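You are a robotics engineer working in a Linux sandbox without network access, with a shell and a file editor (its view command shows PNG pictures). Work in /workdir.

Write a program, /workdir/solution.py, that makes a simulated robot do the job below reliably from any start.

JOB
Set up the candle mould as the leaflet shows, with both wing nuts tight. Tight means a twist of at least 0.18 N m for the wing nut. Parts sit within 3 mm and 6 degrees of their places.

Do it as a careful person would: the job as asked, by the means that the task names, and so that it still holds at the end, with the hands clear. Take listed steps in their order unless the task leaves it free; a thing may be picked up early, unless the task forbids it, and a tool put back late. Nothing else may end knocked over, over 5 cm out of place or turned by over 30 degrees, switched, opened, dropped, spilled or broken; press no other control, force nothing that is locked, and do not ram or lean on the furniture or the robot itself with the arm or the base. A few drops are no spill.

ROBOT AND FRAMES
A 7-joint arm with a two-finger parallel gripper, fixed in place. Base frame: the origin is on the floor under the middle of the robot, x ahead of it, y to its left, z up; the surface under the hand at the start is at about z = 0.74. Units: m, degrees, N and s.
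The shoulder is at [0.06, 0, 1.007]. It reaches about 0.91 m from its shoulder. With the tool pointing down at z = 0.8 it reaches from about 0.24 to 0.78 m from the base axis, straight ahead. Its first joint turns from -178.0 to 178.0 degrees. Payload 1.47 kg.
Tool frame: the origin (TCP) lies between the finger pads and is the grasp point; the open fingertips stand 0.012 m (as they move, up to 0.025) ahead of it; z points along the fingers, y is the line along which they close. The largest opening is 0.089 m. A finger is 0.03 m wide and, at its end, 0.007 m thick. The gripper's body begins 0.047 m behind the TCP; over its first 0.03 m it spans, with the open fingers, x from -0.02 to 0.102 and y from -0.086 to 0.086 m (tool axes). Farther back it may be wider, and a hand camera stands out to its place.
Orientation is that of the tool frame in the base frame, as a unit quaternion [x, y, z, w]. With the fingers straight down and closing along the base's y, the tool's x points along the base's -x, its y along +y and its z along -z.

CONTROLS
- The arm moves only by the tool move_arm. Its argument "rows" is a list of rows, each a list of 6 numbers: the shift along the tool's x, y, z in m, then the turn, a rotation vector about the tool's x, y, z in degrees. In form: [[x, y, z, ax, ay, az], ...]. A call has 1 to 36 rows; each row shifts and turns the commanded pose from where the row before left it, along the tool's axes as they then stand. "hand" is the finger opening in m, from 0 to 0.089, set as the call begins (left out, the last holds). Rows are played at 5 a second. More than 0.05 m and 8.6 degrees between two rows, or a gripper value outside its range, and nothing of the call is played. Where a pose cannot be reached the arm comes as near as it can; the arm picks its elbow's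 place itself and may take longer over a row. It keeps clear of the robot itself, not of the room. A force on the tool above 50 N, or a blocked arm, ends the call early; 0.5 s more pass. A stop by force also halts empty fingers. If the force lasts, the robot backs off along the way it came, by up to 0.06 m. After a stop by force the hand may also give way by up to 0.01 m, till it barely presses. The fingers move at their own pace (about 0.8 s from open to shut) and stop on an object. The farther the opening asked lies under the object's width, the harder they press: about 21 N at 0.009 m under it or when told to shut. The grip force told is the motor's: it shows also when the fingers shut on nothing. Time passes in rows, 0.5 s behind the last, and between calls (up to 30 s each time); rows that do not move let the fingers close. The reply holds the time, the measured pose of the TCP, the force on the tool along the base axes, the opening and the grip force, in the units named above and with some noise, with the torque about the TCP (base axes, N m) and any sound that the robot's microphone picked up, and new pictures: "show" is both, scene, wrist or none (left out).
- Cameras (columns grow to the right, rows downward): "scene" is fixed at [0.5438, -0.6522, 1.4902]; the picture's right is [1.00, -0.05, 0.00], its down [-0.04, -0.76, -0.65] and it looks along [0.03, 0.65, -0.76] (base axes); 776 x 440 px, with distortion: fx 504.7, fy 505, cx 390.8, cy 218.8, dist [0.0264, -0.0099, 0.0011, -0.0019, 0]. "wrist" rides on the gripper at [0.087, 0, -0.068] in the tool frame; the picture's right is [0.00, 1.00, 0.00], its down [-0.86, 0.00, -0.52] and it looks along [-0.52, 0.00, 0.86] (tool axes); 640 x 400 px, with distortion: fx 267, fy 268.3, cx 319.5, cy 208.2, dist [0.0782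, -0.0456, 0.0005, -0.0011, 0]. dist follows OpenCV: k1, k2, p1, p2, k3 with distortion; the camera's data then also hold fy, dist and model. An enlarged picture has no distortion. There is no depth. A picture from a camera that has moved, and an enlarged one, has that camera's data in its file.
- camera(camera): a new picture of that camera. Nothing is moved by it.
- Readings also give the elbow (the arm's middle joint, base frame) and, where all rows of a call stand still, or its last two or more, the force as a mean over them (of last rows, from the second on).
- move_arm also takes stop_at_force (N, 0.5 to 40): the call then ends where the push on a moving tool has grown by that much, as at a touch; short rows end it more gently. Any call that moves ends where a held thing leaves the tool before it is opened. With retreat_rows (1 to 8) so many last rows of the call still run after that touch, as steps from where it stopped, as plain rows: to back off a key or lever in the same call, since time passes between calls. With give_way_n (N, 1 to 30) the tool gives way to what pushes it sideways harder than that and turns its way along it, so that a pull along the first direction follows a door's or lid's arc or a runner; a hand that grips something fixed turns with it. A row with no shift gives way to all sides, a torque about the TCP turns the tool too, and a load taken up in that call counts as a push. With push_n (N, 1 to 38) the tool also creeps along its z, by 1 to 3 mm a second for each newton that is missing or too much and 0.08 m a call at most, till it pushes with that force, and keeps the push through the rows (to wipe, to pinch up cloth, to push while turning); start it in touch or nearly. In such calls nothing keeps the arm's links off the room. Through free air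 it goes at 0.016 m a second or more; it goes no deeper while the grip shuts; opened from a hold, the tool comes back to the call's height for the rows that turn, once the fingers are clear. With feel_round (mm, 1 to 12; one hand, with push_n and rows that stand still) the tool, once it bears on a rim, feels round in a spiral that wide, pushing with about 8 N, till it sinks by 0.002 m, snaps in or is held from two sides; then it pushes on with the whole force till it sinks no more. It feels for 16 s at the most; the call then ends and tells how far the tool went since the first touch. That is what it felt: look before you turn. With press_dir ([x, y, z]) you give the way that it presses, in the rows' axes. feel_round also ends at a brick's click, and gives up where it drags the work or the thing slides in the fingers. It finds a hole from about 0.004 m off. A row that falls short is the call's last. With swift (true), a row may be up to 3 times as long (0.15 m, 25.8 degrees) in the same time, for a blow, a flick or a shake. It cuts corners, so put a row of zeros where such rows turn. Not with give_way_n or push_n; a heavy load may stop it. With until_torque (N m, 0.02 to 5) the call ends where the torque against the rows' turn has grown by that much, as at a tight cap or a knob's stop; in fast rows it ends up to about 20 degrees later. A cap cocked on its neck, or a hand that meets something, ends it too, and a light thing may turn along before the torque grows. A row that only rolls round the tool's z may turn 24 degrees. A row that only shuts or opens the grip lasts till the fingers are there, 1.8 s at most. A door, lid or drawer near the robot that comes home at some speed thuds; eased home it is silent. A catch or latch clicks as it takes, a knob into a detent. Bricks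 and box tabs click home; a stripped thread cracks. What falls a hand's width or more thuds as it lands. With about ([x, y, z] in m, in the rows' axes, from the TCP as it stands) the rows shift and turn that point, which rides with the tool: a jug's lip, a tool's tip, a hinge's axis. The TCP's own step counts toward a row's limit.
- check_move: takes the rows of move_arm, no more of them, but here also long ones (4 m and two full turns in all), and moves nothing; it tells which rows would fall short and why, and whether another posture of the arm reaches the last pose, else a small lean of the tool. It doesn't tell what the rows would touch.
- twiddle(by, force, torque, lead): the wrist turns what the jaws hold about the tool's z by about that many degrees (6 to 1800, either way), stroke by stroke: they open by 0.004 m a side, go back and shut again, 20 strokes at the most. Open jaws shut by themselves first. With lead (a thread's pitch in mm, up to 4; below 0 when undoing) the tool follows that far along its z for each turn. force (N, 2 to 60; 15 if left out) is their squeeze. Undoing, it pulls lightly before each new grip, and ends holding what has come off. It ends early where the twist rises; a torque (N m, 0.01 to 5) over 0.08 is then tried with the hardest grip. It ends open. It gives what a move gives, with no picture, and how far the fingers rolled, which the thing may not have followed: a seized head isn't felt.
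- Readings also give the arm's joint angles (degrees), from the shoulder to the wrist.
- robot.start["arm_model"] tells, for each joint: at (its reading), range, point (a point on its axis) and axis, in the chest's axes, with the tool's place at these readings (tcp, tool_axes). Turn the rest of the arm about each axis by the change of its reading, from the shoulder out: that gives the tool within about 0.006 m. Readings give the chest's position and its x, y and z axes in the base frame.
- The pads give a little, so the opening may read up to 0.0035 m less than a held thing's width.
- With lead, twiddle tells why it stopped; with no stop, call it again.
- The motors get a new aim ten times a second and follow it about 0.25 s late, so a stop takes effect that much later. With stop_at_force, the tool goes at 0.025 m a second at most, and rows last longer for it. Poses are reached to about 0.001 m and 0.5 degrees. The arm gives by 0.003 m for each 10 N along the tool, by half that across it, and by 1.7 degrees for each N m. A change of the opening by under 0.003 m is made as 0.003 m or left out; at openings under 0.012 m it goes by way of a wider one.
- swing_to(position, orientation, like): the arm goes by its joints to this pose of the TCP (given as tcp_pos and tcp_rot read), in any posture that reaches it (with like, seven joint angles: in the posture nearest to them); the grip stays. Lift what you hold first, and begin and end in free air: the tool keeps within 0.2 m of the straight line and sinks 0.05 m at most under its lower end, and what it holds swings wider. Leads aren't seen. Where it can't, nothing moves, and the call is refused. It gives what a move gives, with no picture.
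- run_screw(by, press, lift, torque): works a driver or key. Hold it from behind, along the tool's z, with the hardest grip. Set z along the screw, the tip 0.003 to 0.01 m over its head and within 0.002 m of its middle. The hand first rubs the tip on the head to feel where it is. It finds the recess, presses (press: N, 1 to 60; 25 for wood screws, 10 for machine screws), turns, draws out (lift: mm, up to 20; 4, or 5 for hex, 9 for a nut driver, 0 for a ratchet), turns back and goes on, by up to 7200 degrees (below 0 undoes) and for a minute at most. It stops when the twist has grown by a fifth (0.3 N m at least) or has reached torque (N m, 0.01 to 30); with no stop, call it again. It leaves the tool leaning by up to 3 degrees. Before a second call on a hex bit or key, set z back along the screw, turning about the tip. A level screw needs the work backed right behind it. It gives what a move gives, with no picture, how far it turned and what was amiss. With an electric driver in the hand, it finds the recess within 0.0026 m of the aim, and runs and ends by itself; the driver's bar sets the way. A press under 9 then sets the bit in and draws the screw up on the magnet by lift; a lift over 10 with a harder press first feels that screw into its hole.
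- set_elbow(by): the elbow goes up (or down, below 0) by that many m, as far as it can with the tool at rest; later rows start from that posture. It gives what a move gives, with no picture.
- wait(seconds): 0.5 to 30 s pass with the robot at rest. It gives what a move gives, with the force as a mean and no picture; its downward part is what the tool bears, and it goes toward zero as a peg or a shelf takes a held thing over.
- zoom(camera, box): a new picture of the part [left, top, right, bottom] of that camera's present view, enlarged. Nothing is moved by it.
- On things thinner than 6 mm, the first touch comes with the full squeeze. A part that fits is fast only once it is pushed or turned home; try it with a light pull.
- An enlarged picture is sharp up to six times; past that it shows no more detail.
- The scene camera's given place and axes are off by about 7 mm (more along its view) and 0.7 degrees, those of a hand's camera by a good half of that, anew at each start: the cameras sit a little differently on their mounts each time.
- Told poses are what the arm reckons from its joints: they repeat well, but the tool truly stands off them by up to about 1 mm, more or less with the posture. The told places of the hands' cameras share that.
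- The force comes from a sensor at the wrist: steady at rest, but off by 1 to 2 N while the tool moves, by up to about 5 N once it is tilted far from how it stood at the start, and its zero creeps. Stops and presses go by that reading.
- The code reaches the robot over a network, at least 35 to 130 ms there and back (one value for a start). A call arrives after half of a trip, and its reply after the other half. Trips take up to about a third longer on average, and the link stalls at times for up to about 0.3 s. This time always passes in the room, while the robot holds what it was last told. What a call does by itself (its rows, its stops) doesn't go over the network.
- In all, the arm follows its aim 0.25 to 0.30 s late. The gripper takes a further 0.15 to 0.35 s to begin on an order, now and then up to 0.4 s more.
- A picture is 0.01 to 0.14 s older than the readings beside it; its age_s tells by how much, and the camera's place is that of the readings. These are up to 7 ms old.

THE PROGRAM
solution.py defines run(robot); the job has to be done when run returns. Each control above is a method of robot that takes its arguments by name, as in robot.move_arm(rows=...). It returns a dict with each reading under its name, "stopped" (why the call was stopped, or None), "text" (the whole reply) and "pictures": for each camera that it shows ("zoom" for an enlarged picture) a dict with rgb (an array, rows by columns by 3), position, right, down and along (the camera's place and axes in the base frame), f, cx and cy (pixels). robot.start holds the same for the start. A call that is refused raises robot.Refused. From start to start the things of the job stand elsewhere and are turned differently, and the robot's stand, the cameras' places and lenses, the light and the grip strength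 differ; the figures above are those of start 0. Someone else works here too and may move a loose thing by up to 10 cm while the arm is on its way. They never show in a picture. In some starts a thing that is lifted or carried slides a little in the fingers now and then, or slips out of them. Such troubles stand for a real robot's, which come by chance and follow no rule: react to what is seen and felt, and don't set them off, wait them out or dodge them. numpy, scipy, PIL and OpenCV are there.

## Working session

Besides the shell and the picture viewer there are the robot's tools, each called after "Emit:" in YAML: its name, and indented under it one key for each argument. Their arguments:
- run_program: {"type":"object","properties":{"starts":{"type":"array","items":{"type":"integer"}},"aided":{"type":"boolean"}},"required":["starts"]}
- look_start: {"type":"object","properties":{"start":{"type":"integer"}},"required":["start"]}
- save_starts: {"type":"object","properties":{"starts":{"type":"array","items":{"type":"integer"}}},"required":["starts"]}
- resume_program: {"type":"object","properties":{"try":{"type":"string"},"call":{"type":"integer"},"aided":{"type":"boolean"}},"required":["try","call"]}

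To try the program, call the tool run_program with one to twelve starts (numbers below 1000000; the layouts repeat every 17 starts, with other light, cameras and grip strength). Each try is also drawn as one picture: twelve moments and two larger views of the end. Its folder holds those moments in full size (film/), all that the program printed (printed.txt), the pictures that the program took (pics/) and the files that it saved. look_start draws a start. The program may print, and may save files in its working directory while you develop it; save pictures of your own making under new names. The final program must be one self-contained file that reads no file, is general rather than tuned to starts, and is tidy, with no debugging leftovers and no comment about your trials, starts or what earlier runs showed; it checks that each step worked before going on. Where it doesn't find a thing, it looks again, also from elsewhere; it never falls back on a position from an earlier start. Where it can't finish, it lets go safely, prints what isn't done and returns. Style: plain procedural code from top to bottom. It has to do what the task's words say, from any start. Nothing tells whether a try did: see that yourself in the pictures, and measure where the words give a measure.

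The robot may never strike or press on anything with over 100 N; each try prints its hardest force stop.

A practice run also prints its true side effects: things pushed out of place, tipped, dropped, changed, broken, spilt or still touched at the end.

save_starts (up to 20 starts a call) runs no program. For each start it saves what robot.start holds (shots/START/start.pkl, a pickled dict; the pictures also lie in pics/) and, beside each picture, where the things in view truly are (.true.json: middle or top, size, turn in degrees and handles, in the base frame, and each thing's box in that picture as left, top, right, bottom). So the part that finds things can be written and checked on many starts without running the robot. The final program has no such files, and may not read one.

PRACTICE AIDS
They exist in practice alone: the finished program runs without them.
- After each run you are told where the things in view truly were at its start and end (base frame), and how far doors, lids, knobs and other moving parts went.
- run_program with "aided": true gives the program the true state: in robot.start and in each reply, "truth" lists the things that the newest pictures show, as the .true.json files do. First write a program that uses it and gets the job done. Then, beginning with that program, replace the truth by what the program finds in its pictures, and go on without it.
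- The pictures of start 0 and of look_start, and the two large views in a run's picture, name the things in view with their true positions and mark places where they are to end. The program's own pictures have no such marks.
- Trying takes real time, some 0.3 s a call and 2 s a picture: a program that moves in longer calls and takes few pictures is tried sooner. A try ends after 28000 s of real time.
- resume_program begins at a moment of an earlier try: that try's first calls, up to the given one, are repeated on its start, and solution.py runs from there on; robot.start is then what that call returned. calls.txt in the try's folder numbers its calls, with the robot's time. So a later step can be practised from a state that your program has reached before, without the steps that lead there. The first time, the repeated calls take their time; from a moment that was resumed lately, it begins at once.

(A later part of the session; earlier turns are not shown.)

Emit:
run_program:
  starts: [154,155,156,157,158,159,160,161]

```text
start 154: the program ran to its end; ended at 1153 s after 563 calls; force stops 0; side effects: none; picture: runs/029_start154/film.png
truly, at the start (base frame, m): round seal middle [0.603, -0.346, 0.752], turned 78.0 degrees; round mould tube middle [0.768, 0.309, 0.78], turned 49.0 degrees; wick pin middle [0.465, 0.279, 0.797], turned 101.0 degrees; square seal middle [0.705, -0.014, 0.752], turned -145.0 degrees; square mould tube middle [0.655, 0.231, 0.78], turned -143.0 degrees; wick pin middle [0.474, 0.229, 0.797], turned 101.0 degrees; six-sided seal middle [0.68, -0.21, 0.752], turned 33.0 degrees; six-sided mould tube middle [0.429, 0.028, 0.78], turned -117.0 degrees; wick pin middle [0.484, 0.18, 0.797], turned 101.0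 degrees; wick bridge middle [0.784, -0.009, 0.747], turned 96.0 degrees; wing nut middle [0.475, -0.126, 0.748], turned -33.0 degrees; wing nut middle [0.63, -0.483, 0.748], turned 148.0 degrees; mould base middle [0.605, 0.0, 0.81], turned -90.0 degrees
truly, at the end (base frame, m): round seal middle [0.605, 0.068, 0.767], turned 160.0 degrees; round mould tube middle [0.605, 0.068, 0.811], turned 103.0 degrees; wick pin middle [0.605, -0.067, 0.821], turned 0.0 degrees; square seal middle [0.605, 0.0, 0.767], turned -90.0 degrees; square mould tube middle [0.605, 0.0, 0.811], turned -90.0 degrees; wick pin middle [0.605, 0.0, 0.821], turned 30.0 degrees; six-sided seal middle [0.605, -0.068, 0.767], turned 150.0 degrees; six-sided mould tube middle [0.605, -0.068, 0.811], turned 150.0 degrees; wick pin middle [0.606, 0.068, 0.821], turned 135.0 degrees; wick bridge middle [0.604, 0.001, 0.858], turned 90.0 degrees; wing nut middle [0.605, 0.119, 0.874], turned 148.0 degrees; wing nut middle [0.604, -0.119, 0.875], turned -30.0 degrees; mould base middle [0.605, 0.0, 0.81], turned -90.0 degrees; pin block middle [0.474, 0.229, 0.748], turned -79.0 degrees
trying again: the six-sided seal could not be lined up
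trying again: the six-sided seal could not be lined up
trying again: the six-sided tube slipped out of the fingers
trying again: the square tube slipped out of the fingers
trying again: the second nut slipped out of the fingers
the mould is set up and both nuts are tight
calls 563 pics 141 cpu 190 time 1152.5 [] [2, 2]

start 155: the program ran to its end; ended at 1865 s after 1159 calls; force stops 0; side effects: none; picture: runs/029_start155/film.png
truly, at the start (base frame, m): round seal middle [0.66, -0.233, 0.752], turned -150.0 degrees; round mould tube middle [0.825, 0.422, 0.78], turned 16.0 degrees; wick pin middle [0.539, 0.357, 0.797], turned 68.0 degrees; square seal middle [0.456, -0.044, 0.752], turned 117.0 degrees; square mould tube middle [0.626, 0.333, 0.78], turned -46.0 degrees; wick pin middle [0.52, 0.311, 0.797], turned 68.0 degrees; six-sided seal middle [0.749, -0.189, 0.752], turned 31.0 degrees; six-sided mould tube middle [0.686, 0.5, 0.78], turned -7.0 degrees; wick pin middle [0.501, 0.265, 0.797], turned 68.0 degrees; wick bridge middle [0.725, -0.001, 0.747], turned 102.0 degrees; wing nut middle [0.593, -0.313, 0.748], turned 15.0 degrees; wing nut middle [0.556, -0.122, 0.748], turned -150.0 degrees; mould base middle [0.605, 0.05, 0.81], turned -90.0 degrees; pin block middle [0.52, 0.311, 0.748], turned -112.0 degrees
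truly, at the end (base frame, m): round seal middle [0.605, 0.118, 0.767], turned -83.0 degrees; round mould tube middle [0.605, 0.119, 0.811], turned 161.0 degrees; wick pin middle [0.606, -0.018, 0.821], turned 90.0 degrees; square seal middle [0.605, 0.051, 0.767], turned 0.0 degrees; square mould tube middle [0.606, 0.051, 0.811], turned 0.0 degrees; wick pin middle [0.605, 0.051, 0.821], turned 30.0 degrees; six-sided seal middle [0.605, -0.018, 0.767], turned 30.0 degrees; six-sided mould tube middle [0.606, -0.018, 0.811], turned 150.0 degrees; wick pin middle [0.606, 0.118, 0.821], turned 91.0 degrees; wick bridge middle [0.433, -0.272, 0.747], turned 144.0 degrees; wing nut middle [0.593, -0.313, 0.748], turned 15.0 degrees; wing nut middle [0.556, -0.122, 0.748], turned -150.0 degrees; mould base middle [0.605, 0.05, 0.81], turned -90.0 degrees; pin block middle [0.52, 0.311, 0.748], turned -112.0 degrees
not in place: bridge, first nut, second nut - not tight: first nut, second nut
calls 1159 pics 226 cpu 249 time 1865.4 ['bridge', 'first nut', 'second nut'] [0, 0]

start 156: the program ran to its end; ended at 1806 s after 1169 calls; force stops 0; side effects: none; picture: runs/029_start156/film.png
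truly, at the start (base frame, m): round seal middle [0.733, -0.488, 0.752], turned 70.0 degrees; round mould tube middle [0.759, 0.243, 0.78], turned 103.0 degrees; wick pin middle [0.678, 0.237, 0.797], turned 88.0 degrees; square seal middle [0.717, -0.268, 0.752], turned 108.0 degrees; square mould tube middle [0.626, 0.312, 0.78], turned -147.0 degrees; wick pin middle [0.677, 0.187, 0.797], turned 88.0 degrees; six-sided seal middle [0.586, -0.301, 0.752], turned -52.0 degrees; six-sided mould tube middle [0.382, 0.113, 0.78], turned 99.0 degrees; wick pin middle [0.675, 0.137, 0.797], turned 88.0 degrees; wick bridge middle [0.529, 0.017, 0.747], turned -89.0 degrees; wing nut middle [0.776, -0.065, 0.748], turned -71.0 degrees; wing nut middle [0.521, -0.388, 0.748], turned 79.0 degrees; mould base middle [0.605, -0.05, 0.81], turned -90.0 degrees; pin block middle [0.677, 0.187, 0.748], turned -92.0 degrees
truly, at the end (base frame, m): round seal middle [0.606, 0.018, 0.767], turned 87.0 degrees; round mould tube middle [0.606, 0.018, 0.811], turned 163.0 degrees; wick pin middle [0.605, -0.118, 0.821], turned -45.0 degrees; square seal middle [0.605, -0.05, 0.767], turned 90.0 degrees; square mould tube middle [0.605, -0.05, 0.811], turned 90.0 degrees; wick pin middle [0.606, -0.05, 0.821], turned 30.0 degrees; six-sided seal middle [0.605, -0.118, 0.767], turned 90.0 degrees; six-sided mould tube middle [0.605, -0.118, 0.811], turned -29.0 degrees; wick pin middle [0.606, 0.018, 0.821], turned 21.0 degrees; wick bridge middle [0.458, 0.23, 0.747], turned -150.0 degrees; wing nut middle [0.776, -0.065, 0.748], turned -71.0 degrees; wing nut middle [0.521, -0.388, 0.748], turned 79.0 degrees; mould base middle [0.605, -0.05, 0.81], turned -90.0 degrees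; pin block middle [0.677, 0.187, 0.748], turned -92.0 degrees
not in place: bridge, first nut, second nut - not tight: first nut, second nut
calls 1169 pics 228 cpu 254 time 1805.8 ['bridge', 'first nut', 'second nut'] [0, 0]

start 157: the program ran to its end; ended at 2357 s after 1134 calls; force stops 0; side effects: none; picture: runs/029_start157/film.png
truly, at the start (base frame, m): round seal middle [0.44, -0.236, 0.752], turned -113.0 degrees; round mould tube middle [0.532, 0.248, 0.78], turned 70.0 degrees; wick pin middle [0.611, 0.335, 0.797], turned 119.0 degrees; square seal middle [0.533, -0.359, 0.752], turned -99.0 degrees; square mould tube middle [0.405, 0.252, 0.78], turned 11.0 degrees; wick pin middle [0.636, 0.292, 0.797], turned 119.0 degrees; six-sided seal middle [0.755, -0.416, 0.752], turned 28.0 degrees; six-sided mould tube middle [0.748, 0.174, 0.78], turned -177.0 degrees; wick pin middle [0.661, 0.248, 0.797], turned 119.0 degrees; wick bridge middle [0.746, -0.169, 0.747], turned -100.0 degrees; wing nut middle [0.751, 0.071, 0.748], turned -175.0 degrees; wing nut middle [0.669, -0.229, 0.748], turned -115.0 degrees; mould base middle [0.605, 0.05, 0.81], turned -90.0 degrees
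truly, at the end (base frame, m): round seal middle [0.599, 0.118, 0.769], turned -19.0 degrees; round mould tube middle [0.6, 0.115, 0.812], turned 123.0 degrees; wick pin middle [0.435, -0.274, 0.746], turned 145.0 degrees; square seal middle [0.59, 0.051, 0.768], turned -98.0 degrees; square mould tube middle [0.59, 0.051, 0.811], turned 82.0 degrees; wick pin middle [0.59, 0.051, 0.821], turned 145.0 degrees; six-sided seal middle [0.612, -0.189, 0.752], turned -100.0 degrees; six-sided mould tube middle [0.37, 0.016, 0.763], turned 140.0 degrees; wick pin middle [0.6, 0.115, 0.822], turned -129.0 degrees; wick bridge middle [0.746, -0.169, 0.747], turned -100.0 degrees; wing nut middle [0.751, 0.071, 0.748], turned -175.0 degrees; wing nut middle [0.669, -0.229, 0.748], turned -115.0 degrees; mould base middle [0.589, 0.051, 0.81], turned -98.0 degrees; pin block middle [0.636, 0.292, 0.748], turned -61.0 degrees
trying again: the six-sided seal slipped out of the fingers
trying again: the six-sided seal slipped out of the fingers
trying again: the six-sided pin slipped out of the fingers
trying again: the six-sided tube could not be lined up
trying again: the six-sided tube slipped out of the fingers
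trying again: the arm was stopped on its way: out of reach, approached as far as the arm can
trying again: the six-sided pin is not where it was put
trying again: the six-sided pin could not be lined up
trying again: the six-sided pin slipped out of the fingers
trying again: the six-sided pin slipped out of the fingers
trying again: the six-sided pin slipped out of the fingers
trying again: the six-sided pin slipped out of the fingers
trying again: the six-sided pin slipped out of the fingers
not in place: six-sided pin, six-sided tube, bridge, first nut, second nut - not tight: first nut, second nut
calls 1134 pics 268 cpu 329 time 2357.2 ['six-sided pin', 'six-sided tube', 'bridge', 'first nut', 'second nut'] [0, 0]

start 158: the program ran to its end; ended at 1880 s after 1167 calls; force stops 0; side effects: none; picture: runs/029_start158/film.png
truly, at the start (base frame, m): round seal middle [0.692, -0.303, 0.752], turned 72.0 degrees; round mould tube middle [0.755, 0.113, 0.78], turned 118.0 degrees; wick pin middle [0.454, 0.257, 0.797], turned 114.0 degrees; square seal middle [0.592, -0.465, 0.752], turned -159.0 degrees; square mould tube middle [0.736, 0.263, 0.78], turned -39.0 degrees; wick pin middle [0.474, 0.211, 0.797], turned 114.0 degrees; six-sided seal middle [0.499, -0.134, 0.752], turned 174.0 degrees; six-sided mould tube middle [0.709, -0.138, 0.78], turned 70.0 degrees; wick pin middle [0.494, 0.165, 0.797], turned 114.0 degrees; wick bridge middle [0.807, -0.174, 0.747], turned -87.0 degrees; wing nut middle [0.492, -0.276, 0.748], turned 138.0 degrees; wing nut middle [0.621, -0.248, 0.748], turned -152.0 degrees; mould base middle [0.605, -0.05, 0.81], turned -90.0 degrees; pin block middle [0.474, 0.211, 0.748], turned -66.0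 degrees
truly, at the end (base frame, m): round seal middle [0.605, 0.019, 0.767], turned 166.0 degrees; round mould tube middle [0.605, 0.019, 0.811], turned -158.0 degrees; wick pin middle [0.606, -0.118, 0.821], turned -46.0 degrees; square seal middle [0.605, -0.049, 0.767], turned -90.0 degrees; square mould tube middle [0.605, -0.05, 0.811], turned 180.0 degrees; wick pin middle [0.605, -0.05, 0.821], turned 29.0 degrees; six-sided seal middle [0.605, -0.118, 0.768], turned 30.0 degrees; six-sided mould tube middle [0.606, -0.118, 0.811], turned -29.0 degrees; wick pin middle [0.605, 0.019, 0.821], turned 30.0 degrees; wick bridge middle [0.402, -0.111, 0.747], turned -18.0 degrees; wing nut middle [0.492, -0.276, 0.748], turned 138.0 degrees; wing nut middle [0.621, -0.248, 0.748], turned -152.0 degrees; mould base middle [0.605, -0.05, 0.81], turned -90.0 degrees; pin block middle [0.474, 0.211, 0.748], turned -66.0 degrees
trying again: the bridge slipped out of the fingers
trying again: the bridge slipped out of the fingers
trying again: the bridge slipped out of the fingers
not in place: bridge, first nut, second nut - not tight: first nut, second nut
calls 1167 pics 237 cpu 260 time 1879.6 ['bridge', 'first nut', 'second nut'] [0, 0]

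start 159: the program ran to its end; ended at 2275 s after 1011 calls; force stops 0; side effects: none; picture: runs/029_start159/film.png
truly, at the start (base frame, m): round seal middle [0.553, -0.018, 0.752], turned -138.0 degrees; round mould tube middle [0.664, 0.526, 0.78], turned -20.0 degrees; wick pin middle [0.473, 0.473, 0.797], turned 127.0 degrees; square seal middle [0.727, 0.063, 0.752], turned 97.0 degrees; square mould tube middle [0.437, 0.561, 0.78], turned -54.0 degrees; wick pin middle [0.503, 0.432, 0.797], turned 127.0 degrees; six-sided seal middle [0.863, -0.015, 0.752], turned 176.0 degrees; six-sided mould tube middle [0.69, 0.305, 0.78], turned -83.0 degrees; wick pin middle [0.533, 0.392, 0.797], turned 127.0 degrees; wick bridge middle [0.485, 0.194, 0.747], turned 106.0 degrees; wing nut middle [0.753, -0.107, 0.748], turned -136.0 degrees; wing nut middle [0.487, -0.186, 0.748], turned -175.0 degrees; mould base middle [0.605, 0.2, 0.81], turned -90.0 degrees
truly, at the end (base frame, m): round seal middle [0.605, 0.268, 0.767], turned -58.0 degrees; round mould tube middle [0.605, 0.269, 0.811], turned 61.0 degrees; wick pin middle [0.604, 0.133, 0.821], turned 90.0 degrees; square seal middle [0.604, 0.2, 0.767], turned -180.0 degrees; square mould tube middle [0.604, 0.2, 0.811], turned 90.0 degrees; wick pin middle [0.604, 0.2, 0.821], turned 56.0 degrees; six-sided seal middle [0.604, 0.133, 0.767], turned -30.0 degrees; six-sided mould tube middle [0.604, 0.133, 0.811], turned -91.0 degrees; wick pin middle [0.605, 0.268, 0.821], turned 154.0 degrees; wick bridge middle [0.604, 0.2, 0.858], turned 90.0 degrees; wing nut middle [0.603, 0.081, 0.875], turned 112.0 degrees; wing nut middle [0.605, 0.319, 0.875], turned 171.0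 degrees; mould base middle [0.604, 0.2, 0.81], turned -90.0 degrees
trying again: the square tube slipped out of the fingers
trying again: the six-sided tube slipped out of the fingers
trying again: the round tube does not sit right
trying again: the six-sided tube slipped out of the fingers
trying again: the six-sided tube slipped out of the fingers
trying again: the six-sided tube slipped out of the fingers
trying again: the six-sided tube slipped out of the fingers
trying again: the arm was stopped on its way: stopped in row 4: the held thing left the tool; the commanded pose is now the measured one
trying again: the six-sided tube slipped out of the fingers
trying again: the six-sided tube slipped out of the fingers
trying again: the six-sided tube slipped out of the fingers
trying again: the six-sided tube slipped out of the fingers
trying again: the arm was stopped on its way: stopped in row 6: the held thing left the tool; the commanded pose is now the measured one
trying again: the six-sided tube slipped out of the fingers
trying again: the first nut slipped out of the fingers
the mould is set up and both nuts are tight
calls 1011 pics 297 cpu 536 time 2274.8 [] [2, 2]

start 160: the program ran to its end; ended at 1755 s after 1172 calls; force stops 0; side effects: none; picture: runs/029_start160/film.png
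truly, at the start (base frame, m): round seal middle [0.758, -0.444, 0.752], turned -170.0 degrees; round mould tube middle [0.9, 0.179, 0.78], turned 52.0 degrees; wick pin middle [0.575, 0.083, 0.797], turned 79.0 degrees; square seal middle [0.711, -0.293, 0.752], turned -1.0 degrees; square mould tube middle [0.669, 0.145, 0.78], turned 100.0 degrees; wick pin middle [0.566, 0.034, 0.797], turned 79.0 degrees; six-sided seal middle [0.41, -0.445, 0.752], turned 10.0 degrees; six-sided mould tube middle [0.591, 0.255, 0.78], turned 127.0 degrees; wick pin middle [0.557, -0.016, 0.797], turned 79.0 degrees; wick bridge middle [0.759, 0.065, 0.747], turned 99.0 degrees; wing nut middle [0.722, -0.163, 0.748], turned -8.0 degrees; wing nut middle [0.497, -0.156, 0.748], turned -23.0 degrees; pin block middle [0.566, 0.034, 0.748], turned -101.0 degrees
truly, at the end (base frame, m): round seal middle [0.605, -0.132, 0.767], turned -123.0 degrees; round mould tube middle [0.606, -0.132, 0.811], turned 32.0 degrees; wick pin middle [0.605, -0.268, 0.821], turned -31.0 degrees; square seal middle [0.605, -0.2, 0.767], turned 0.0 degrees; square mould tube middle [0.606, -0.2, 0.811], turned 0.0 degrees; wick pin middle [0.606, -0.2, 0.821], turned 16.0 degrees; six-sided seal middle [0.606, -0.268, 0.767], turned 150.0 degrees; six-sided mould tube middle [0.605, -0.268, 0.811], turned 30.0 degrees; wick pin middle [0.606, -0.132, 0.821], turned 5.0 degrees; wick bridge middle [0.459, 0.231, 0.747], turned -150.0 degrees; wing nut middle [0.722, -0.163, 0.748], turned -8.0 degrees; wing nut middle [0.497, -0.156, 0.748], turned -23.0 degrees; pin block middle [0.566, 0.033, 0.748], turned -101.0 degrees; mould base middle [0.605, -0.2, 0.81], turned -90.0 degrees
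not in place: bridge, first nut, second nut - not tight: first nut, second nut
calls 1172 pics 228 cpu 249 time 1755.1 ['bridge', 'first nut', 'second nut'] [0, 0]

start 161: the program ran to its end; ended at 2178 s after 982 calls; force stops 0; side effects: none; picture: runs/029_start161/film.png
truly, at the start (base frame, m): round seal middle [0.688, -0.065, 0.752], turned -103.0 degrees; round mould tube middle [0.443, 0.6, 0.78], turned 23.0 degrees; wick pin middle [0.494, 0.508, 0.797], turned 117.0 degrees; square seal middle [0.775, -0.002, 0.752], turned 87.0 degrees; square mould tube middle [0.664, 0.499, 0.78], turned -123.0 degrees; wick pin middle [0.516, 0.464, 0.797], turned 117.0 degrees; six-sided seal middle [0.589, -0.189, 0.752], turned 170.0 degrees; six-sided mould tube middle [0.404, 0.251, 0.78], turned 124.0 degrees; wick pin middle [0.539, 0.419, 0.797], turned 117.0 degrees; wick bridge middle [0.761, 0.248, 0.747], turned 123.0 degrees; wing nut middle [0.497, 0.092, 0.748], turned -58.0 degrees; wing nut middle [0.561, 0.006, 0.748], turned -115.0 degrees; pin block middle [0.516, 0.464, 0.748], turned -63.0 degrees; mould base middle [0.605, 0.2, 0.81], turned -90.0 degrees
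truly, at the end (base frame, m): round seal middle [0.606, 0.269, 0.767], turned -45.0 degrees; round mould tube middle [0.605, 0.269, 0.811], turned 51.0 degrees; wick pin middle [0.605, 0.133, 0.821], turned 119.0 degrees; square mould tube middle [0.605, 0.201, 0.811], turned -90.0 degrees; wick pin middle [0.605, 0.201, 0.821], turned 45.0 degrees; six-sided seal middle [0.605, 0.132, 0.767], turned -90.0 degrees; six-sided mould tube middle [0.606, 0.133, 0.811], turned 150.0 degrees; wick pin middle [0.606, 0.269, 0.821], turned 150.0 degrees; wick bridge middle [0.605, 0.2, 0.858], turned -90.0 degrees; wing nut middle [0.4, 0.306, 0.748], turned 41.0 degrees; wing nut middle [0.605, 0.081, 0.881], turned 165.0 degrees; mould base middle [0.605, 0.2, 0.81], turned -90.0 degrees
trying again: the round seal did not go in
trying again: the round seal did not go in
trying again: the first nut slipped out of the fingers
trying again: the first nut slipped out of the fingers
trying again: the arm was stopped on its way: out of reach, approached as far as the arm can
trying again: the first nut slipped out of the fingers
trying again: the first nut slipped out of the fingers
trying again: the first nut slipped out of the fingers
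trying again: the first nut slipped out of the fingers
not in place: first nut - not tight: first nut, second nut
calls 982 pics 271 cpu 560 time 2178.4 ['first nut'] [0, 0]
```

```bash
cd /workdir && ls && wc -l src/*.py && cat lg.sh && cat tv.py | head -80
```

```text
MUJOCO_LOG.TXT
build.sh
cal.pkl
chain.py
cover.py
cv.py
data
dbg.py
dims.json
drops.py
e1.py
e2.py
ed.py
exp1.py
exp2.py
exp3.py
l.py
lay.py
lay2.py
lay_a.png
lay_b.png
layouts.json
lg.sh
lib0.py
m.png
m1.py
m2.py
measure.py
mont.py
o1.txt
o2.txt
pics
res.py
routes102.png
routes110.png
routes111.png
runs
sheet.py
shots
slides.py
solution.py
src
src_018
src_022
src_025
src_027
src_028
src_029
start0
t1.py
t10.py
t11.py
t12.py
t13.py
t14.py
t15.py
t2.py
t3.py
t4.py
t5.py
t6.py
t7.py
t8.py
t9.py
torture.py
tq.sh
tv.py
vis0.py
  217 src/a_models.py
  281 src/b_vision.py
  233 src/c_motion.py
  208 src/d_plan.py
  219 src/e_seek.py
  455 src/f_task.py
 1613 total
grep -E "^ *[0-9]+ +[0-9.]+ " runs/$1/log.txt | grep "${2:-> pick\|PRINT\|!!\|> seek\|inspect\|hints\|TORT\|> put_aside\|> set_down\|unwind}" | sed "s/'skew': 0.0, //; s/'width': //; s/the commanded pose.*//; s/ d\[.*->/ ->/" | cut -c1-${3:-170}
import pickle,sys,time
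exec(''.join(open(f'src/{n}.py').read() for n in 'a_models b_vision c_motion d_plan e_seek f_task'.split()))
np.set_printoptions(suppress=True,precision=3,linewidth=200)
def load(s):
    P=pickle.load(open(f'data/{s}.pkl','rb'));T=P[-1];pics=[]
    for c in P[:-1]:
        tool=np.eye(4);tool[:3,3]=c['tool'][0];tool[:3,:3]=c['tool'][1]
        p=picture_record(c,tool,[(hand_model(c['w']),tool)]);p['rgb']=c['rgb'];pics.append(p)
    S['mount_error']=np.eye(4);S['table']=TABLE;THINGS.clear()
    return pics[:7],pics[7:],T
_runs={}
def runpic(run,n,state=True):
    if run not in _runs: _runs[run]=pickle.load(open(f'runs/{run}/pics.pkl','rb'))
    c=_runs[run][n];v=dict(c['view']);v['rgb']=cv2.imdecode(v['rgb'],1)
    if state:
        list_things()
        for k,t in c['things'].items(): THINGS[k].update(t)
        S.update(mount_error=c['mount'],table=c['table'],held=c['held'],width=c['width'],tool=c['tool'],aim=c['tool'])
    r=[(hand_model(c['width']),c['tool'])]
    if c['held']: r.append((MODELS[c['things'][c['held']['name']]['kind']],c['tool']@c['held']['pose']))
    p=picture_record(v,c['tool'],r);p['rgb']=v['rgb'];p['truth']=c.get('truth');return p
def overlay(pics,items,out,nc=3,covers=[]):
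    ims=[]
    for p in pics:
        a=p['rgb'][:,:,::-1].copy()
        for kind,pose in items:
            for u in visible_edges(p,MODELS[kind],pose,covers)[1]: a[int(round(u[1])),int(round(u[0]))]=(0,255,255)
        ims.append(a)
    while len(ims)%nc: ims.append(ims[0]*0)
    cv2.imwrite(out,np.vstack([np.hstack(ims[i:i+nc]) for i in range(0,len(ims),nc)]))
def yaw(T): return np.degrees(np.arctan2(T[1,0],T[0,0]))
def fmt(a): return f"T{(a[:3,3]*1e3).round(1)} tilt{tilt(a):.1f} yaw{yaw(a):.1f}"
```

```bash
cd /workdir && cat src/a_models.py src/c_motion.py
```

```text
"""Sets up the candle mould: seals, wick pins, tubes, bridge, wing nuts.

Poses are 4x4 matrices in the base frame, in metres; model sizes are in millimetres.
Every thing is found by fitting its model's edges to pictures of the wrist camera.
"""
from itertools import product

import cv2
import numpy as np
from scipy.ndimage import maximum_filter1d
from scipy.spatial.transform import Rotation

inv = np.linalg.inv
norm = np.linalg.norm

TABLE = 0.74
PLATE = 0.015                            # the top of the mould's plate above the table
SHOULDER = np.array([0.06, 0.0, 1.007])
SIDES = {'round': 32, 'square': 4, 'six-sided': 6}
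SEAT_X = {'round': -68, 'square': 0, 'six-sided': 68}
STUD_X = (-119, 119)
STEPS = ('seal', 'pin', 'tube', 'bridge', 'nut')
NUTS = ('first nut', 'second nut')
LEAN = 60                                # the leaflet's slope
LENS = np.array([0.087, 0.0, -0.068])    # the wrist camera in the tool frame
UP = np.array([0.0, 0.0, 1.0])
HOME = np.array([[1, 0, 0, 0.5], [0, -1, 0, 0], [0, 0, -1, 1.05], [0, 0, 0, 1.0]])
TABLE_TOP = np.array([[0.31, -0.68, TABLE], [0.97, 0.70, TABLE]])
MAP_CELL = 0.004
ON_TABLE = (10, 10, 0.1, 0.1, 0.1, 20)   # a fit's play in mm and degrees
ANYHOW = (10, 10, 10, 10, 10, 20)
VIEWS = ((0, 10), (80, 45), (-80, 45), (0, 50))   # headings and leans from which a lost thing is looked for
SEEN, FOUND, SURE = 0.4, 0.5, 0.65       # a picture's support that confirms a thing, finds it anew, ends all doubt
PITCH = 0.001                            # the studs' thread
TWIST = 0.48                             # N m to which the nuts are turned

S = {}       # the robot, its last reading, the commanded pose, the camera's correction
THINGS = {}  # name: kind, pose, and whether it is seated on the mould


# ---------------------------------------------------------------- geometry

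def shift(x=0.0, y=0.0, z=0.0):
    T = np.eye(4)
    T[:3, 3] = x, y, z
    return T


def turn(x=0.0, y=0.0, z=0.0):
    T = np.eye(4)
    T[:3, :3] = Rotation.from_rotvec([x, y, z], degrees=True).as_matrix()
    return T


def apply(T, P):
    return P @ np.swapaxes(T[..., :3, :3], -1, -2) + (T[:3, 3] if T.ndim == 2 else T[..., None, :3, 3])


def placed(T, p):
    T = T.copy()
    T[:3, 3] = p
    return T


def unit(v):
    return v / np.maximum(norm(v, axis=-1, keepdims=True), 1e-12)


def rotvec(T):
    return Rotation.from_matrix(T[:3, :3]).as_rotvec(degrees=True)


def angle(a, b, axis):
    return np.degrees(np.arctan2((np.cross(a, b) * axis).sum(-1), (a * b).sum(-1)))


def tilt(T):
    return np.degrees(np.arccos(np.clip(T[..., 2, 2], -1, 1)))


def azimuth(p):
    return np.degrees(np.arctan2(p[1] - SHOULDER[1], p[0] - SHOULDER[0]))


# ---------------------------------------------------------------- models

def lathe(profile, n, x=0):
    """A closed (apothem, height) profile swept round an n-gon: vertices and quads."""
    k = 1 / np.cos(np.pi / n) if n <= 6 else 1.0
    angles = (np.arange(n) + 0.5 * (n == 4)) * 2 * np.pi / n
    V = [[x + k * r * np.cos(a), k * r * np.sin(a), z] for r, z in profile for a in angles]
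    m = len(profile)
    F = [[i * n + j, i * n + (j + 1) % n, (i + 1) % m * n + (j + 1) % n, (i + 1) % m * n + j]
         for i in range(m) for j in range(n)]
    return np.array(V), np.array(F)


def ring(inner, outer, low, high, n, x=0):
    return lathe([(inner, low), (outer, low), (outer, high), (inner, high)], n, x)


def box(xs, ys, zs):
    (x0, x1), (y0, y1) = sorted(xs), sorted(ys)
    V = [[x, y, z] for z in sorted(zs) for x, y in ((x0, y0), (x1, y0), (x1, y1), (x0, y1))]
    return np.array(V, float), np.array([[3, 2, 1, 0], [4, 5, 6, 7], [0, 1, 5, 4],
                                         [1, 2, 6, 5], [2, 3, 7, 6], [3, 0, 4, 7]])


def wing(side):
    outline = [(6.3, 2.5), (15.8, 5.4), (19.6, 12), (18.7, 18.7), (13.2, 19.6), (6.1, 8.7)]
    V = [[side * x, side * y, z] for y in (-2.25, 2.25) for x, z in outline]
    F = [[j, j + 6, (j + 1) % 6 + 6, (j + 1) % 6] for j in range(6)]
    return np.array(V), np.array(F + [[0, 1, 2, 3], [0, 3, 4, 5], [9, 8, 7, 6], [11, 10, 9, 6]])


def hole_mark(radius, z, x):
    return ring(radius, radius + 0.01, z - 0.01, z + 0.01, 16, x)


def mesh(pieces):
    starts = np.cumsum([0] + [len(V) for V, _ in pieces])
    V = np.vstack([V for V, _ in pieces]) / 1000
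    F = np.vstack([F + s for (_, F), s in zip(pieces, starts)])
    N = np.cross(V[F[:, 2]] - V[F[:, 0]], V[F[:, 3]] - V[F[:, 1]])
    F, N = F[norm(N, axis=1) > 1e-12], unit(N[norm(N, axis=1) > 1e-12])
    faces_at = {}
    for i, face in enumerate(F.tolist()):
        for a, b in zip(face, face[1:] + face[:1]):
            faces_at.setdefault((min(a, b), max(a, b)), []).append(i)
    E = np.array([[*ends, faces[0], faces[-1]] for ends, faces in faces_at.items()])
    E = E[norm(V[E[:, 0]] - V[E[:, 1]], axis=1) > 1e-4]
    sharp = (N[E[:, 2]] * N[E[:, 3]]).sum(1) < np.cos(np.radians(25))
    return dict(V=V, F=F, N=N, E=E, sharp=sharp, pieces=np.split(V, starts[1:-1]),
                middle=(V.min(0) + V.max(0)) / 2, radius=norm(np.ptp(V, axis=0)) / 2)


def surface(m, gap):
    """Points over a mesh's faces, at most gap apart."""
    points = []
    for a, b, c, d in m['V'][m['F']]:
        u = np.linspace(0, 1, 2 + int(max(norm(b - a), norm(c - d)) / gap))[:, None, None]
        v = np.linspace(0, 1, 2 + int(max(norm(d - a), norm(c - b)) / gap))[:, None]
        points.append(((a + u * (b - a)) * (1 - v) + (d + u * (c - d)) * v).reshape(-1, 3))
    points = np.vstack(points)
    return points[np.unique(np.round(points * 2 / gap), axis=0, return_index=True)[1]]


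def spread(tilts, spins):
    return [turn(x=a) @ turn(z=b) for a in tilts for b in spins]


def model(pieces, rests, period, leans=()):
    """rests: the ways it lies on the table, the usual one first; period: its symmetry in yaw;
    leans: samples of the ways it may lie on other things."""
    m = mesh(pieces)
    m['rests'] = [shift(z=-apply(T, m['V'])[:, 2].min()) @ placed(T, -apply(T, m['middle']) * [1, 1, 0])
                  if i or period == 0 else T for i, T in enumerate(rests)]
    m['leans'] = [placed(T, -apply(T, m['middle'])) for T in leans]
    return dict(m, period=period or 360, fine=surface(m, 0.002), coarse=surface(m, 0.008))


def build_models():
    upright = np.eye(4)
    stud = [(0, 15), (3, 15), (3, 138), (2.4, 139), (0, 139)]
    shaft = [(0, 15), (2.4, 15), (2.4, 100), (0.75, 106), (0, 106)]
    V, F = box((0, 297), (-210, 210), (-1, 0))
    models = {
        'base': model([box((-134.5, 134.5), (-42, 42), (3, 15))]
                      + [ring(24.4, 27.1, 15, 21.2, SIDES[s], SEAT_X[s]) for s in SIDES]
                      + [lathe(stud, 16, x) for x in STUD_X], [upright], 360),
        'stud': model([lathe([(0, 125), (3, 125), *stud[2:]], 24)], [upright], 10),
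        'leaflet': model([(apply(turn(y=-LEAN), V) + [0, 0, 4], F)], [upright], 360),
        'block': model([box((-75, 75), (-22, 22), (0, 16))], [upright], 180),
        'bridge': model([box((-132.8, 132.8), (-10, 10), (0, 14))]
                        + [hole_mark(3.4, z, x) for x in (*STUD_X, *SEAT_X.values()) for z in (0, 14)],
                        [upright, turn(x=90)], 180,
                        [turn(y=a) @ turn(x=b) for a in range(0, 33, 4) for b in range(0, 180, 30)]),
        'pin': model([lathe(shaft, 16), ring(0, 9, 12, 15, 24), ring(0, 2.4, 0, 12, 16)],
                     [turn(y=95.2)], 0, spread(range(0, 121, 8), [0])),
        'nut': model([ring(3.3, 8, 0, 9, 24), wing(1), wing(-1)],
                     [turn(x=90), turn(x=118.5), turn(x=90) @ turn(z=17), turn(x=90) @ turn(z=-17),
                      upright, turn(x=180)], 0, spread(range(0, 181, 18), range(0, 180, 18)))}
    seal = [(2.75, 0), (23, 0), (23, 16), (19.6, 16), (19.6, 21), (17.6, 25), (4.15, 25), (2.75, 23)]
    for shape, n in SIDES.items():
        period = 360 // n if n <= 6 else 10
        models[shape + ' seal'] = model([lathe(seal, n)], [upright, turn(x=180), turn(x=90)], period,
                                        spread(range(0, 181, 15), range(0, period, 15)))
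        models[shape + ' tube'] = model([ring(20.05, 22.95, 0, 80, n)], [upright, turn(x=90)], period,
                                        spread(range(0, 91, 10), range(0, period, 15)))
    return models


MODELS = build_models()


def reach_of_tips(width):
    """How far the fingertips stand ahead of the TCP at this opening."""
    return np.sqrt(0.055 ** 2 - (width / 2 - 0.009) ** 2) - 0.030


def hand_model(width):
    key = 'hand', round(width * 1000)
    if key not in MODELS:
        y, tip = key[1] / 2, 1000 * reach_of_tips(width)
        pieces = [box((-33, 33), (-52, 52), (-150, -60)), box((-26, 26), (-40, 40), (-60, -47)),
                  box((-53, -28), (-17, 17), (-125, -83))]
        for s in (-1, 1):
            pieces += [box((-15, 15), (s * y, s * (y + 7.5)), (tip - 18, tip)),
                       box((-16, 16), (s * y, s * (y + 14)), (tip - 42, tip - 18)),
                       box((-17, 17), (s * y, s * (y + 23)), (tip - 54, tip - 42)),
                       box((-17, 17), (s * y, s * (y + 34)), (tip - 70, tip - 54)),
                       box((-13, 13), (s * 20, s * (56 + 0.68 * y)), (-100, tip - 61))]
        camera = [box((68, 106), (-19, 19), (-90, -50)), box((30, 80), (-8, 8), (-125, -82)),
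                  ring(0, 46, -270, -140, 12)]
        whole = mesh(pieces + camera)
        MODELS[key] = dict(mesh(pieces), corners=whole['V'], coarse=surface(whole, 0.008))
    return MODELS[key]


# ---------------------------------------------------------------- the arm's posture and room

def posture(T):
    """The arm with its elbow up at the tool poses T: its stretch, its last three joints, elbow and wrist."""
    x, z, tcp = T[..., :3, 0], T[..., :3, 2], T[..., :3, 3] - SHOULDER
    offset = unit(np.cross(z, np.cross(UP, tcp)))
    for _ in range(6):
        wrist = tcp - 0.247 * z - 0.076 * offset
        stretch, out = norm(wrist, axis=-1, keepdims=True), unit(wrist)
        side = unit(np.cross(UP, out))
        along = np.minimum((0.2977 ** 2 - 0.3512 ** 2 + stretch ** 2) / (2 * stretch), 0.2977)
        elbow = along * out + np.sqrt(np.maximum(0.2977 ** 2 - along ** 2, 0)) * np.cross(out, side)
        forearm = unit(unit(wrist - elbow) + 0.226 * np.cross(side, unit(wrist - elbow)))
        hinge = unit(np.cross(forearm, z))
        settled = (offset * np.cross(z, hinge)).sum(-1)
        offset = unit(offset + 2 * np.cross(z, hinge))
    return dict(stretch=stretch[..., 0], swivel=angle(side, hinge, forearm), bend=settled * angle(forearm, z, hinge),
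                roll=angle(offset, x, z), elbow=elbow + SHOULDER, wrist=wrist + SHOULDER)


def strain(T):
    """How awkward the tool poses are for the arm; 100 or more where it cannot take them."""
    arm = posture(T)
    shares = [(arm['stretch'] - 0.58) / 0.065, (0.33 - arm['stretch']) / 0.1, abs(arm['swivel']) / 125,
              (35 - arm['bend'] + np.minimum(abs(arm['swivel']), 45) / 6) / 29, abs(arm['roll']) / 160]
    return sum(np.maximum(share, 0) ** 4 + 100 * (share > 1) for share in shares)


def height_map(margin, *but):
    """The tops of all things over a grid on the table, widened by margin."""
    heights = np.zeros((360, 500), np.float32)
    for m, pose in covering(*but):
        P = apply(pose, m['fine'])
        np.maximum.at(heights, map_cells(P), P[:, 2])
    size = 2 * round(margin / MAP_CELL) + 1
    return cv2.dilate(heights, cv2.getStructuringElement(cv2.MORPH_ELLIPSE, (size, size)))


def map_cells(P):
    return (np.clip(P[..., 0] / MAP_CELL, 0, 359).astype(int),
            np.clip(P[..., 1] / MAP_CELL + 250, 0, 499).astype(int))


def body_points(T, width, load=()):
    """Points on the hand, on its load (given in the tool frame) and under the forearm, for each pose."""
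    arm = posture(T)
    spine = [arm['wrist'] + t * (arm['elbow'] - arm['wrist']) for t in np.arange(0, 0.7, 0.07)]
    spine += [arm['wrist'] + t * (T[:, :3, 3] - 0.247 * T[:, :3, 2] - arm['wrist']) for t in (0.33, 0.67, 1)]
    under = [(x, y, -np.sqrt(0.058 ** 2 - x * x - y * y)) for x in np.arange(-4, 5) * 0.0125
             for y in np.arange(-4, 5) * 0.0125 if np.hypot(x, y) < 0.058]
    forearm = (np.stack(spine, 1)[:, :, None] + under).reshape(len(T), -1, 3)
    return np.hstack([apply(T, np.vstack([hand_model(width)['coarse'], *load])), forearm])


def crowding(P, maps):
    """How near each set of points comes to the things; 100 or more where it would touch one."""
    cells, cost = map_cells(P), 0
    for heights, above, weight in zip(maps, (-0.0007, 0.005, 0.012), (100, 1.5, 0.5)):
        count = (P[..., 2] < heights[cells] + above).sum(-1)
        cost = cost + weight * count ** 0.25
    return cost


def room(*but):
    return [height_map(margin, *but) for margin in (0.004, 0.008, 0.02)]


# ---------------------------------------------------------------- moving

def keep(reply):
    S['reply'], S['width'] = reply, reply['gripper_width']
    S['tool'] = shift(*reply['tcp_pos']) @ turn(*Rotation.from_quat(reply['tcp_rot']).as_rotvec(degrees=True))


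def follow(path, **options):
    """Moves the tool through the poses; returns why it stopped early, or None."""
    for first in range(0, len(path), 36):
        poses = [S['aim'], *path[first:first + 36]]
        steps = [inv(a) @ b for a, b in zip(poses, poses[1:])]
        keep(S['robot'].move_arm(rows=[[*T[:3, 3].tolist(), *rotvec(T).tolist()] for T in steps], **options))
        stop = S['reply']['stopped'] or next((key for key in S['reply'] if 'out of reach' in key), None)
        S['aim'] = S['tool'] if stop else poses[-1]
        if stop:
            return stop
    return None


def line(start, goal, step=0.03, degrees=7.0):
    spin = rotvec(inv(start) @ goal)
    way = goal[:3, 3] - start[:3, 3]
    count = int(max(1, np.ceil(norm(way) / step), np.ceil(norm(spin) / degrees)))
    return [placed(start @ turn(*spin * t), start[:3, 3] + way * t) for t in np.arange(1, count + 1) / count]


def glide(path, **options):
    """Moves through free air and comes to rest; the reading then trims the commanded pose's estimate."""
    stop = follow([*path, path[-1]], **options)
    check_grip()
    if stop:
        if 'out of reach' in stop:
            unwind()
        raise RuntimeError('the arm was stopped on its way: ' + stop)
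    error = inv(S['aim']) @ S['tool']
    gain = 0.15 if norm(error[:3, 3]) < 0.002 and norm(rotvec(error)) < 1.5 else 1.0
    S['aim'] = S['aim'] @ shift(*gain * error[:3, 3]) @ turn(*gain * rotvec(error))


def swing_home():
    keep(S['robot'].swing_to(position=HOME[:3, 3].tolist(), orientation=[1, 0, 0, 0], like=[0, 0, 0, 100, 0, 78, 0]))
    S['aim'] = S['tool']


def unwind():
    """Lifts the hand clear, rolling it off its joint's end, and gives the arm its plain posture again."""
    roll = S['reply']['joint angles'][6]
    high = placed(S['aim'] @ turn(z=-roll / 4 * (abs(roll) > 165)), [*S['aim'][:2, 3], HOME[2, 3]])
    follow(within_reach(np.array(line(S['aim'], high))))
    swing_home()


def sink(depth, force, step=0.002, out=UP):
    """Lowers the tool, against the direction out, by depth at most, till it pushes with that force.
    Tells whether it met something."""
    start = S['aim']
    stop = follow(line(start, shift(*-depth * out) @ start, step), stop_at_force=force)
    gone = S['tool'][:3, 3] - start[:3, 3]
    if stop and norm(np.cross(gone, out)) < 0.003:
        S['aim'] = shift(*(gone @ out) * out) @ start
    return bool(stop)


def rise(height, step=0.02, out=UP, **options):
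    glide(within_reach(np.array(line(S['aim'], shift(*height * out) @ S['aim'], step))), **options)


def set_hand(width):
    follow([S['aim']] * 2, hand=float(width))


def check_grip():
    """Raises if the thing in the hand has left it."""
    if S['held'] and S['width'] < S['held']['grip']['shut'] + 0.0012:
        name = S['held']['name']
        THINGS[name]['last'], S['held'] = S['tool'] @ S['held']['pose'], None
        raise RuntimeError(f'the {name} slipped out of the fingers')


def within_reach(path):
    """Draws those poses toward the shoulder for which the arm is too short."""
    for _ in range(3):
        excess = np.maximum(posture(path)['stretch'] - 0.6455, 0)
        path[:, :2, 3] -= excess[:, None] * unit(path[:, :2, 3] - SHOULDER[:2])
    return path


def polar(T):
    """A tool pose as azimuth, radius and height about the shoulder, its lean there, and its roll."""
    heading = azimuth(T[:3, 3])
    local = turn(z=-heading) @ T
    lean = unit(np.cross(-UP, local[:3, 2])) * tilt(local @ turn(x=180))
    roll = rotvec(inv(turn(*lean) @ turn(x=180)) @ local)[2]
    return np.array([heading, norm(T[:2, 3] - SHOULDER[:2]), T[2, 3], *lean[:2], roll])


def from_polar(heading, radius, height, lean_x, lean_y, roll):
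    return (shift(*SHOULDER[:2], height) @ turn(z=heading) @ shift(x=radius) @ turn(lean_x, lean_y)
            @ turn(x=180) @ turn(z=roll))


def sweep(a, b, lane=()):
    """Tool poses round the shoulder from one polar pose to another, by way of the lane's corners."""
    corners = np.array([a[:2], *lane, b[:2]])
    legs = norm(np.diff(corners, axis=0) * [np.radians(corners[:, 1].max()), 1], axis=1)
    along, change = np.cumsum([0, *legs + 1e-6]), b - a
    spin = norm([*change[3:5], abs(change[5]) + abs(change[0])])
    t = np.linspace(0, 1, 1 + int(np.ceil(max(along[-1] / 0.035, spin / 7.5))))
    poses = a + t[:, None] * change
    poses[:, :2] = np.column_stack([np.interp(t * along[-1], along, c) for c in corners.T])
    path = within_reach(np.array([from_polar(*pose) for pose in poses]))
    return path @ np.array([turn(z=np.clip(roll, -159, 159) - roll) for roll in posture(path)['roll']])


def track(goal, load, heights):
    """The way to the goal as seen from above: it rolls the way that the last joint allows,
    and takes a load round other things rather than over them."""
    a, ends = polar(S['aim']), [polar(goal) + [0, 0, 0, 0, 0, winding] for winding in (0, 360, -360)]
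    b = min(ends, key=lambda b: ((abs(np.diff(posture(sweep(a, b))['roll'])) > 180).sum(), abs(b[5] - a[5])))
    if not load:
        return sweep(a, b)
    paths = [sweep(a, b)] + [sweep(a, b, [(heading, radius), (b[0], radius)])
                             for heading in np.linspace(a[0], b[0], 3) for radius in np.arange(0.33, 0.8, 0.04)]
    over = [(heights[map_cells(apply(path[1:], load[0]))] > 0).mean(1) ** 0.5 for path in paths]
    return paths[np.argmin([norm(np.diff(path[:, :3, 3], axis=0), axis=1) @ (1 + 5 * share) + 0.003 * strain(path).sum()
                            for path, share in zip(paths, over)])]


def route(goal, width):
    """The way up, and the way on over all things and down to the goal. A load is lifted no sooner than need be."""
    held, start = S['held'], S['aim']
    load = [apply(held['pose'], MODELS[THINGS[held['name']]['kind']]['coarse'])] if held else []
    heights = height_map(0.024)
    path = track(goal, load, heights)
    straight = path[:, 2, 3].copy()
    path[:, 2, 3] = straight.min()
    for _ in range(3):
        P = body_points(within_reach(path), width, load)
        lack = (np.maximum(heights[map_cells(P)], S['table']) + 0.02 - P[..., 2]).max(1)
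        path[:, 2, 3] = np.minimum(path[:, 2, 3] + np.maximum(lack, 0), max(1.15, start[2, 3]))
    level = maximum_filter1d(path[:, 2, 3], 3)
    if held:
        level[[0, -1]] = np.maximum(level[[0, -1]], straight[[0, -1]])
        path[:, 2, 3] = np.minimum(np.maximum.accumulate(level), np.maximum.accumulate(level[::-1])[::-1])
    else:
        path[:, 2, 3] = np.maximum(straight, level.max())
    poses = [placed(start, [*start[:2, 3], path[0, 2, 3]]), *path[1:-1], placed(goal, [*goal[:2, 3], path[-1, 2, 3]]), goal]
    onward = [T for a, b in zip(poses, poses[1:]) if abs(a - b).max() > 1e-6 for T in line(a, b, 0.04, 8.2)]
    return within_reach(np.array(line(start, poses[0]))), within_reach(np.array(onward or [goal]))


def travel(goal, hand=None):
    """Takes the tool to the goal; the opening changes and the elbow is raised once the hand is clear."""
    up, onward = route(goal, max(S['width'], hand or 0))
    sag = posture(S['aim'])['elbow'][2] - S['reply']['elbow'][2]
    if sag < 0.012 and (hand is None or abs(hand - S['width']) < 0.003):
        glide([*up, *onward])
        return
    if norm(up[-1][:3, 3] - S['aim'][:3, 3]) > 0.001:
        glide(up)
    if sag >= 0.012:
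        keep(S['robot'].set_elbow(by=float(sag) + 0.01))
    glide([*onward, *[goal] * (5 - len(onward))], **({} if hand is None else dict(hand=hand)))
```

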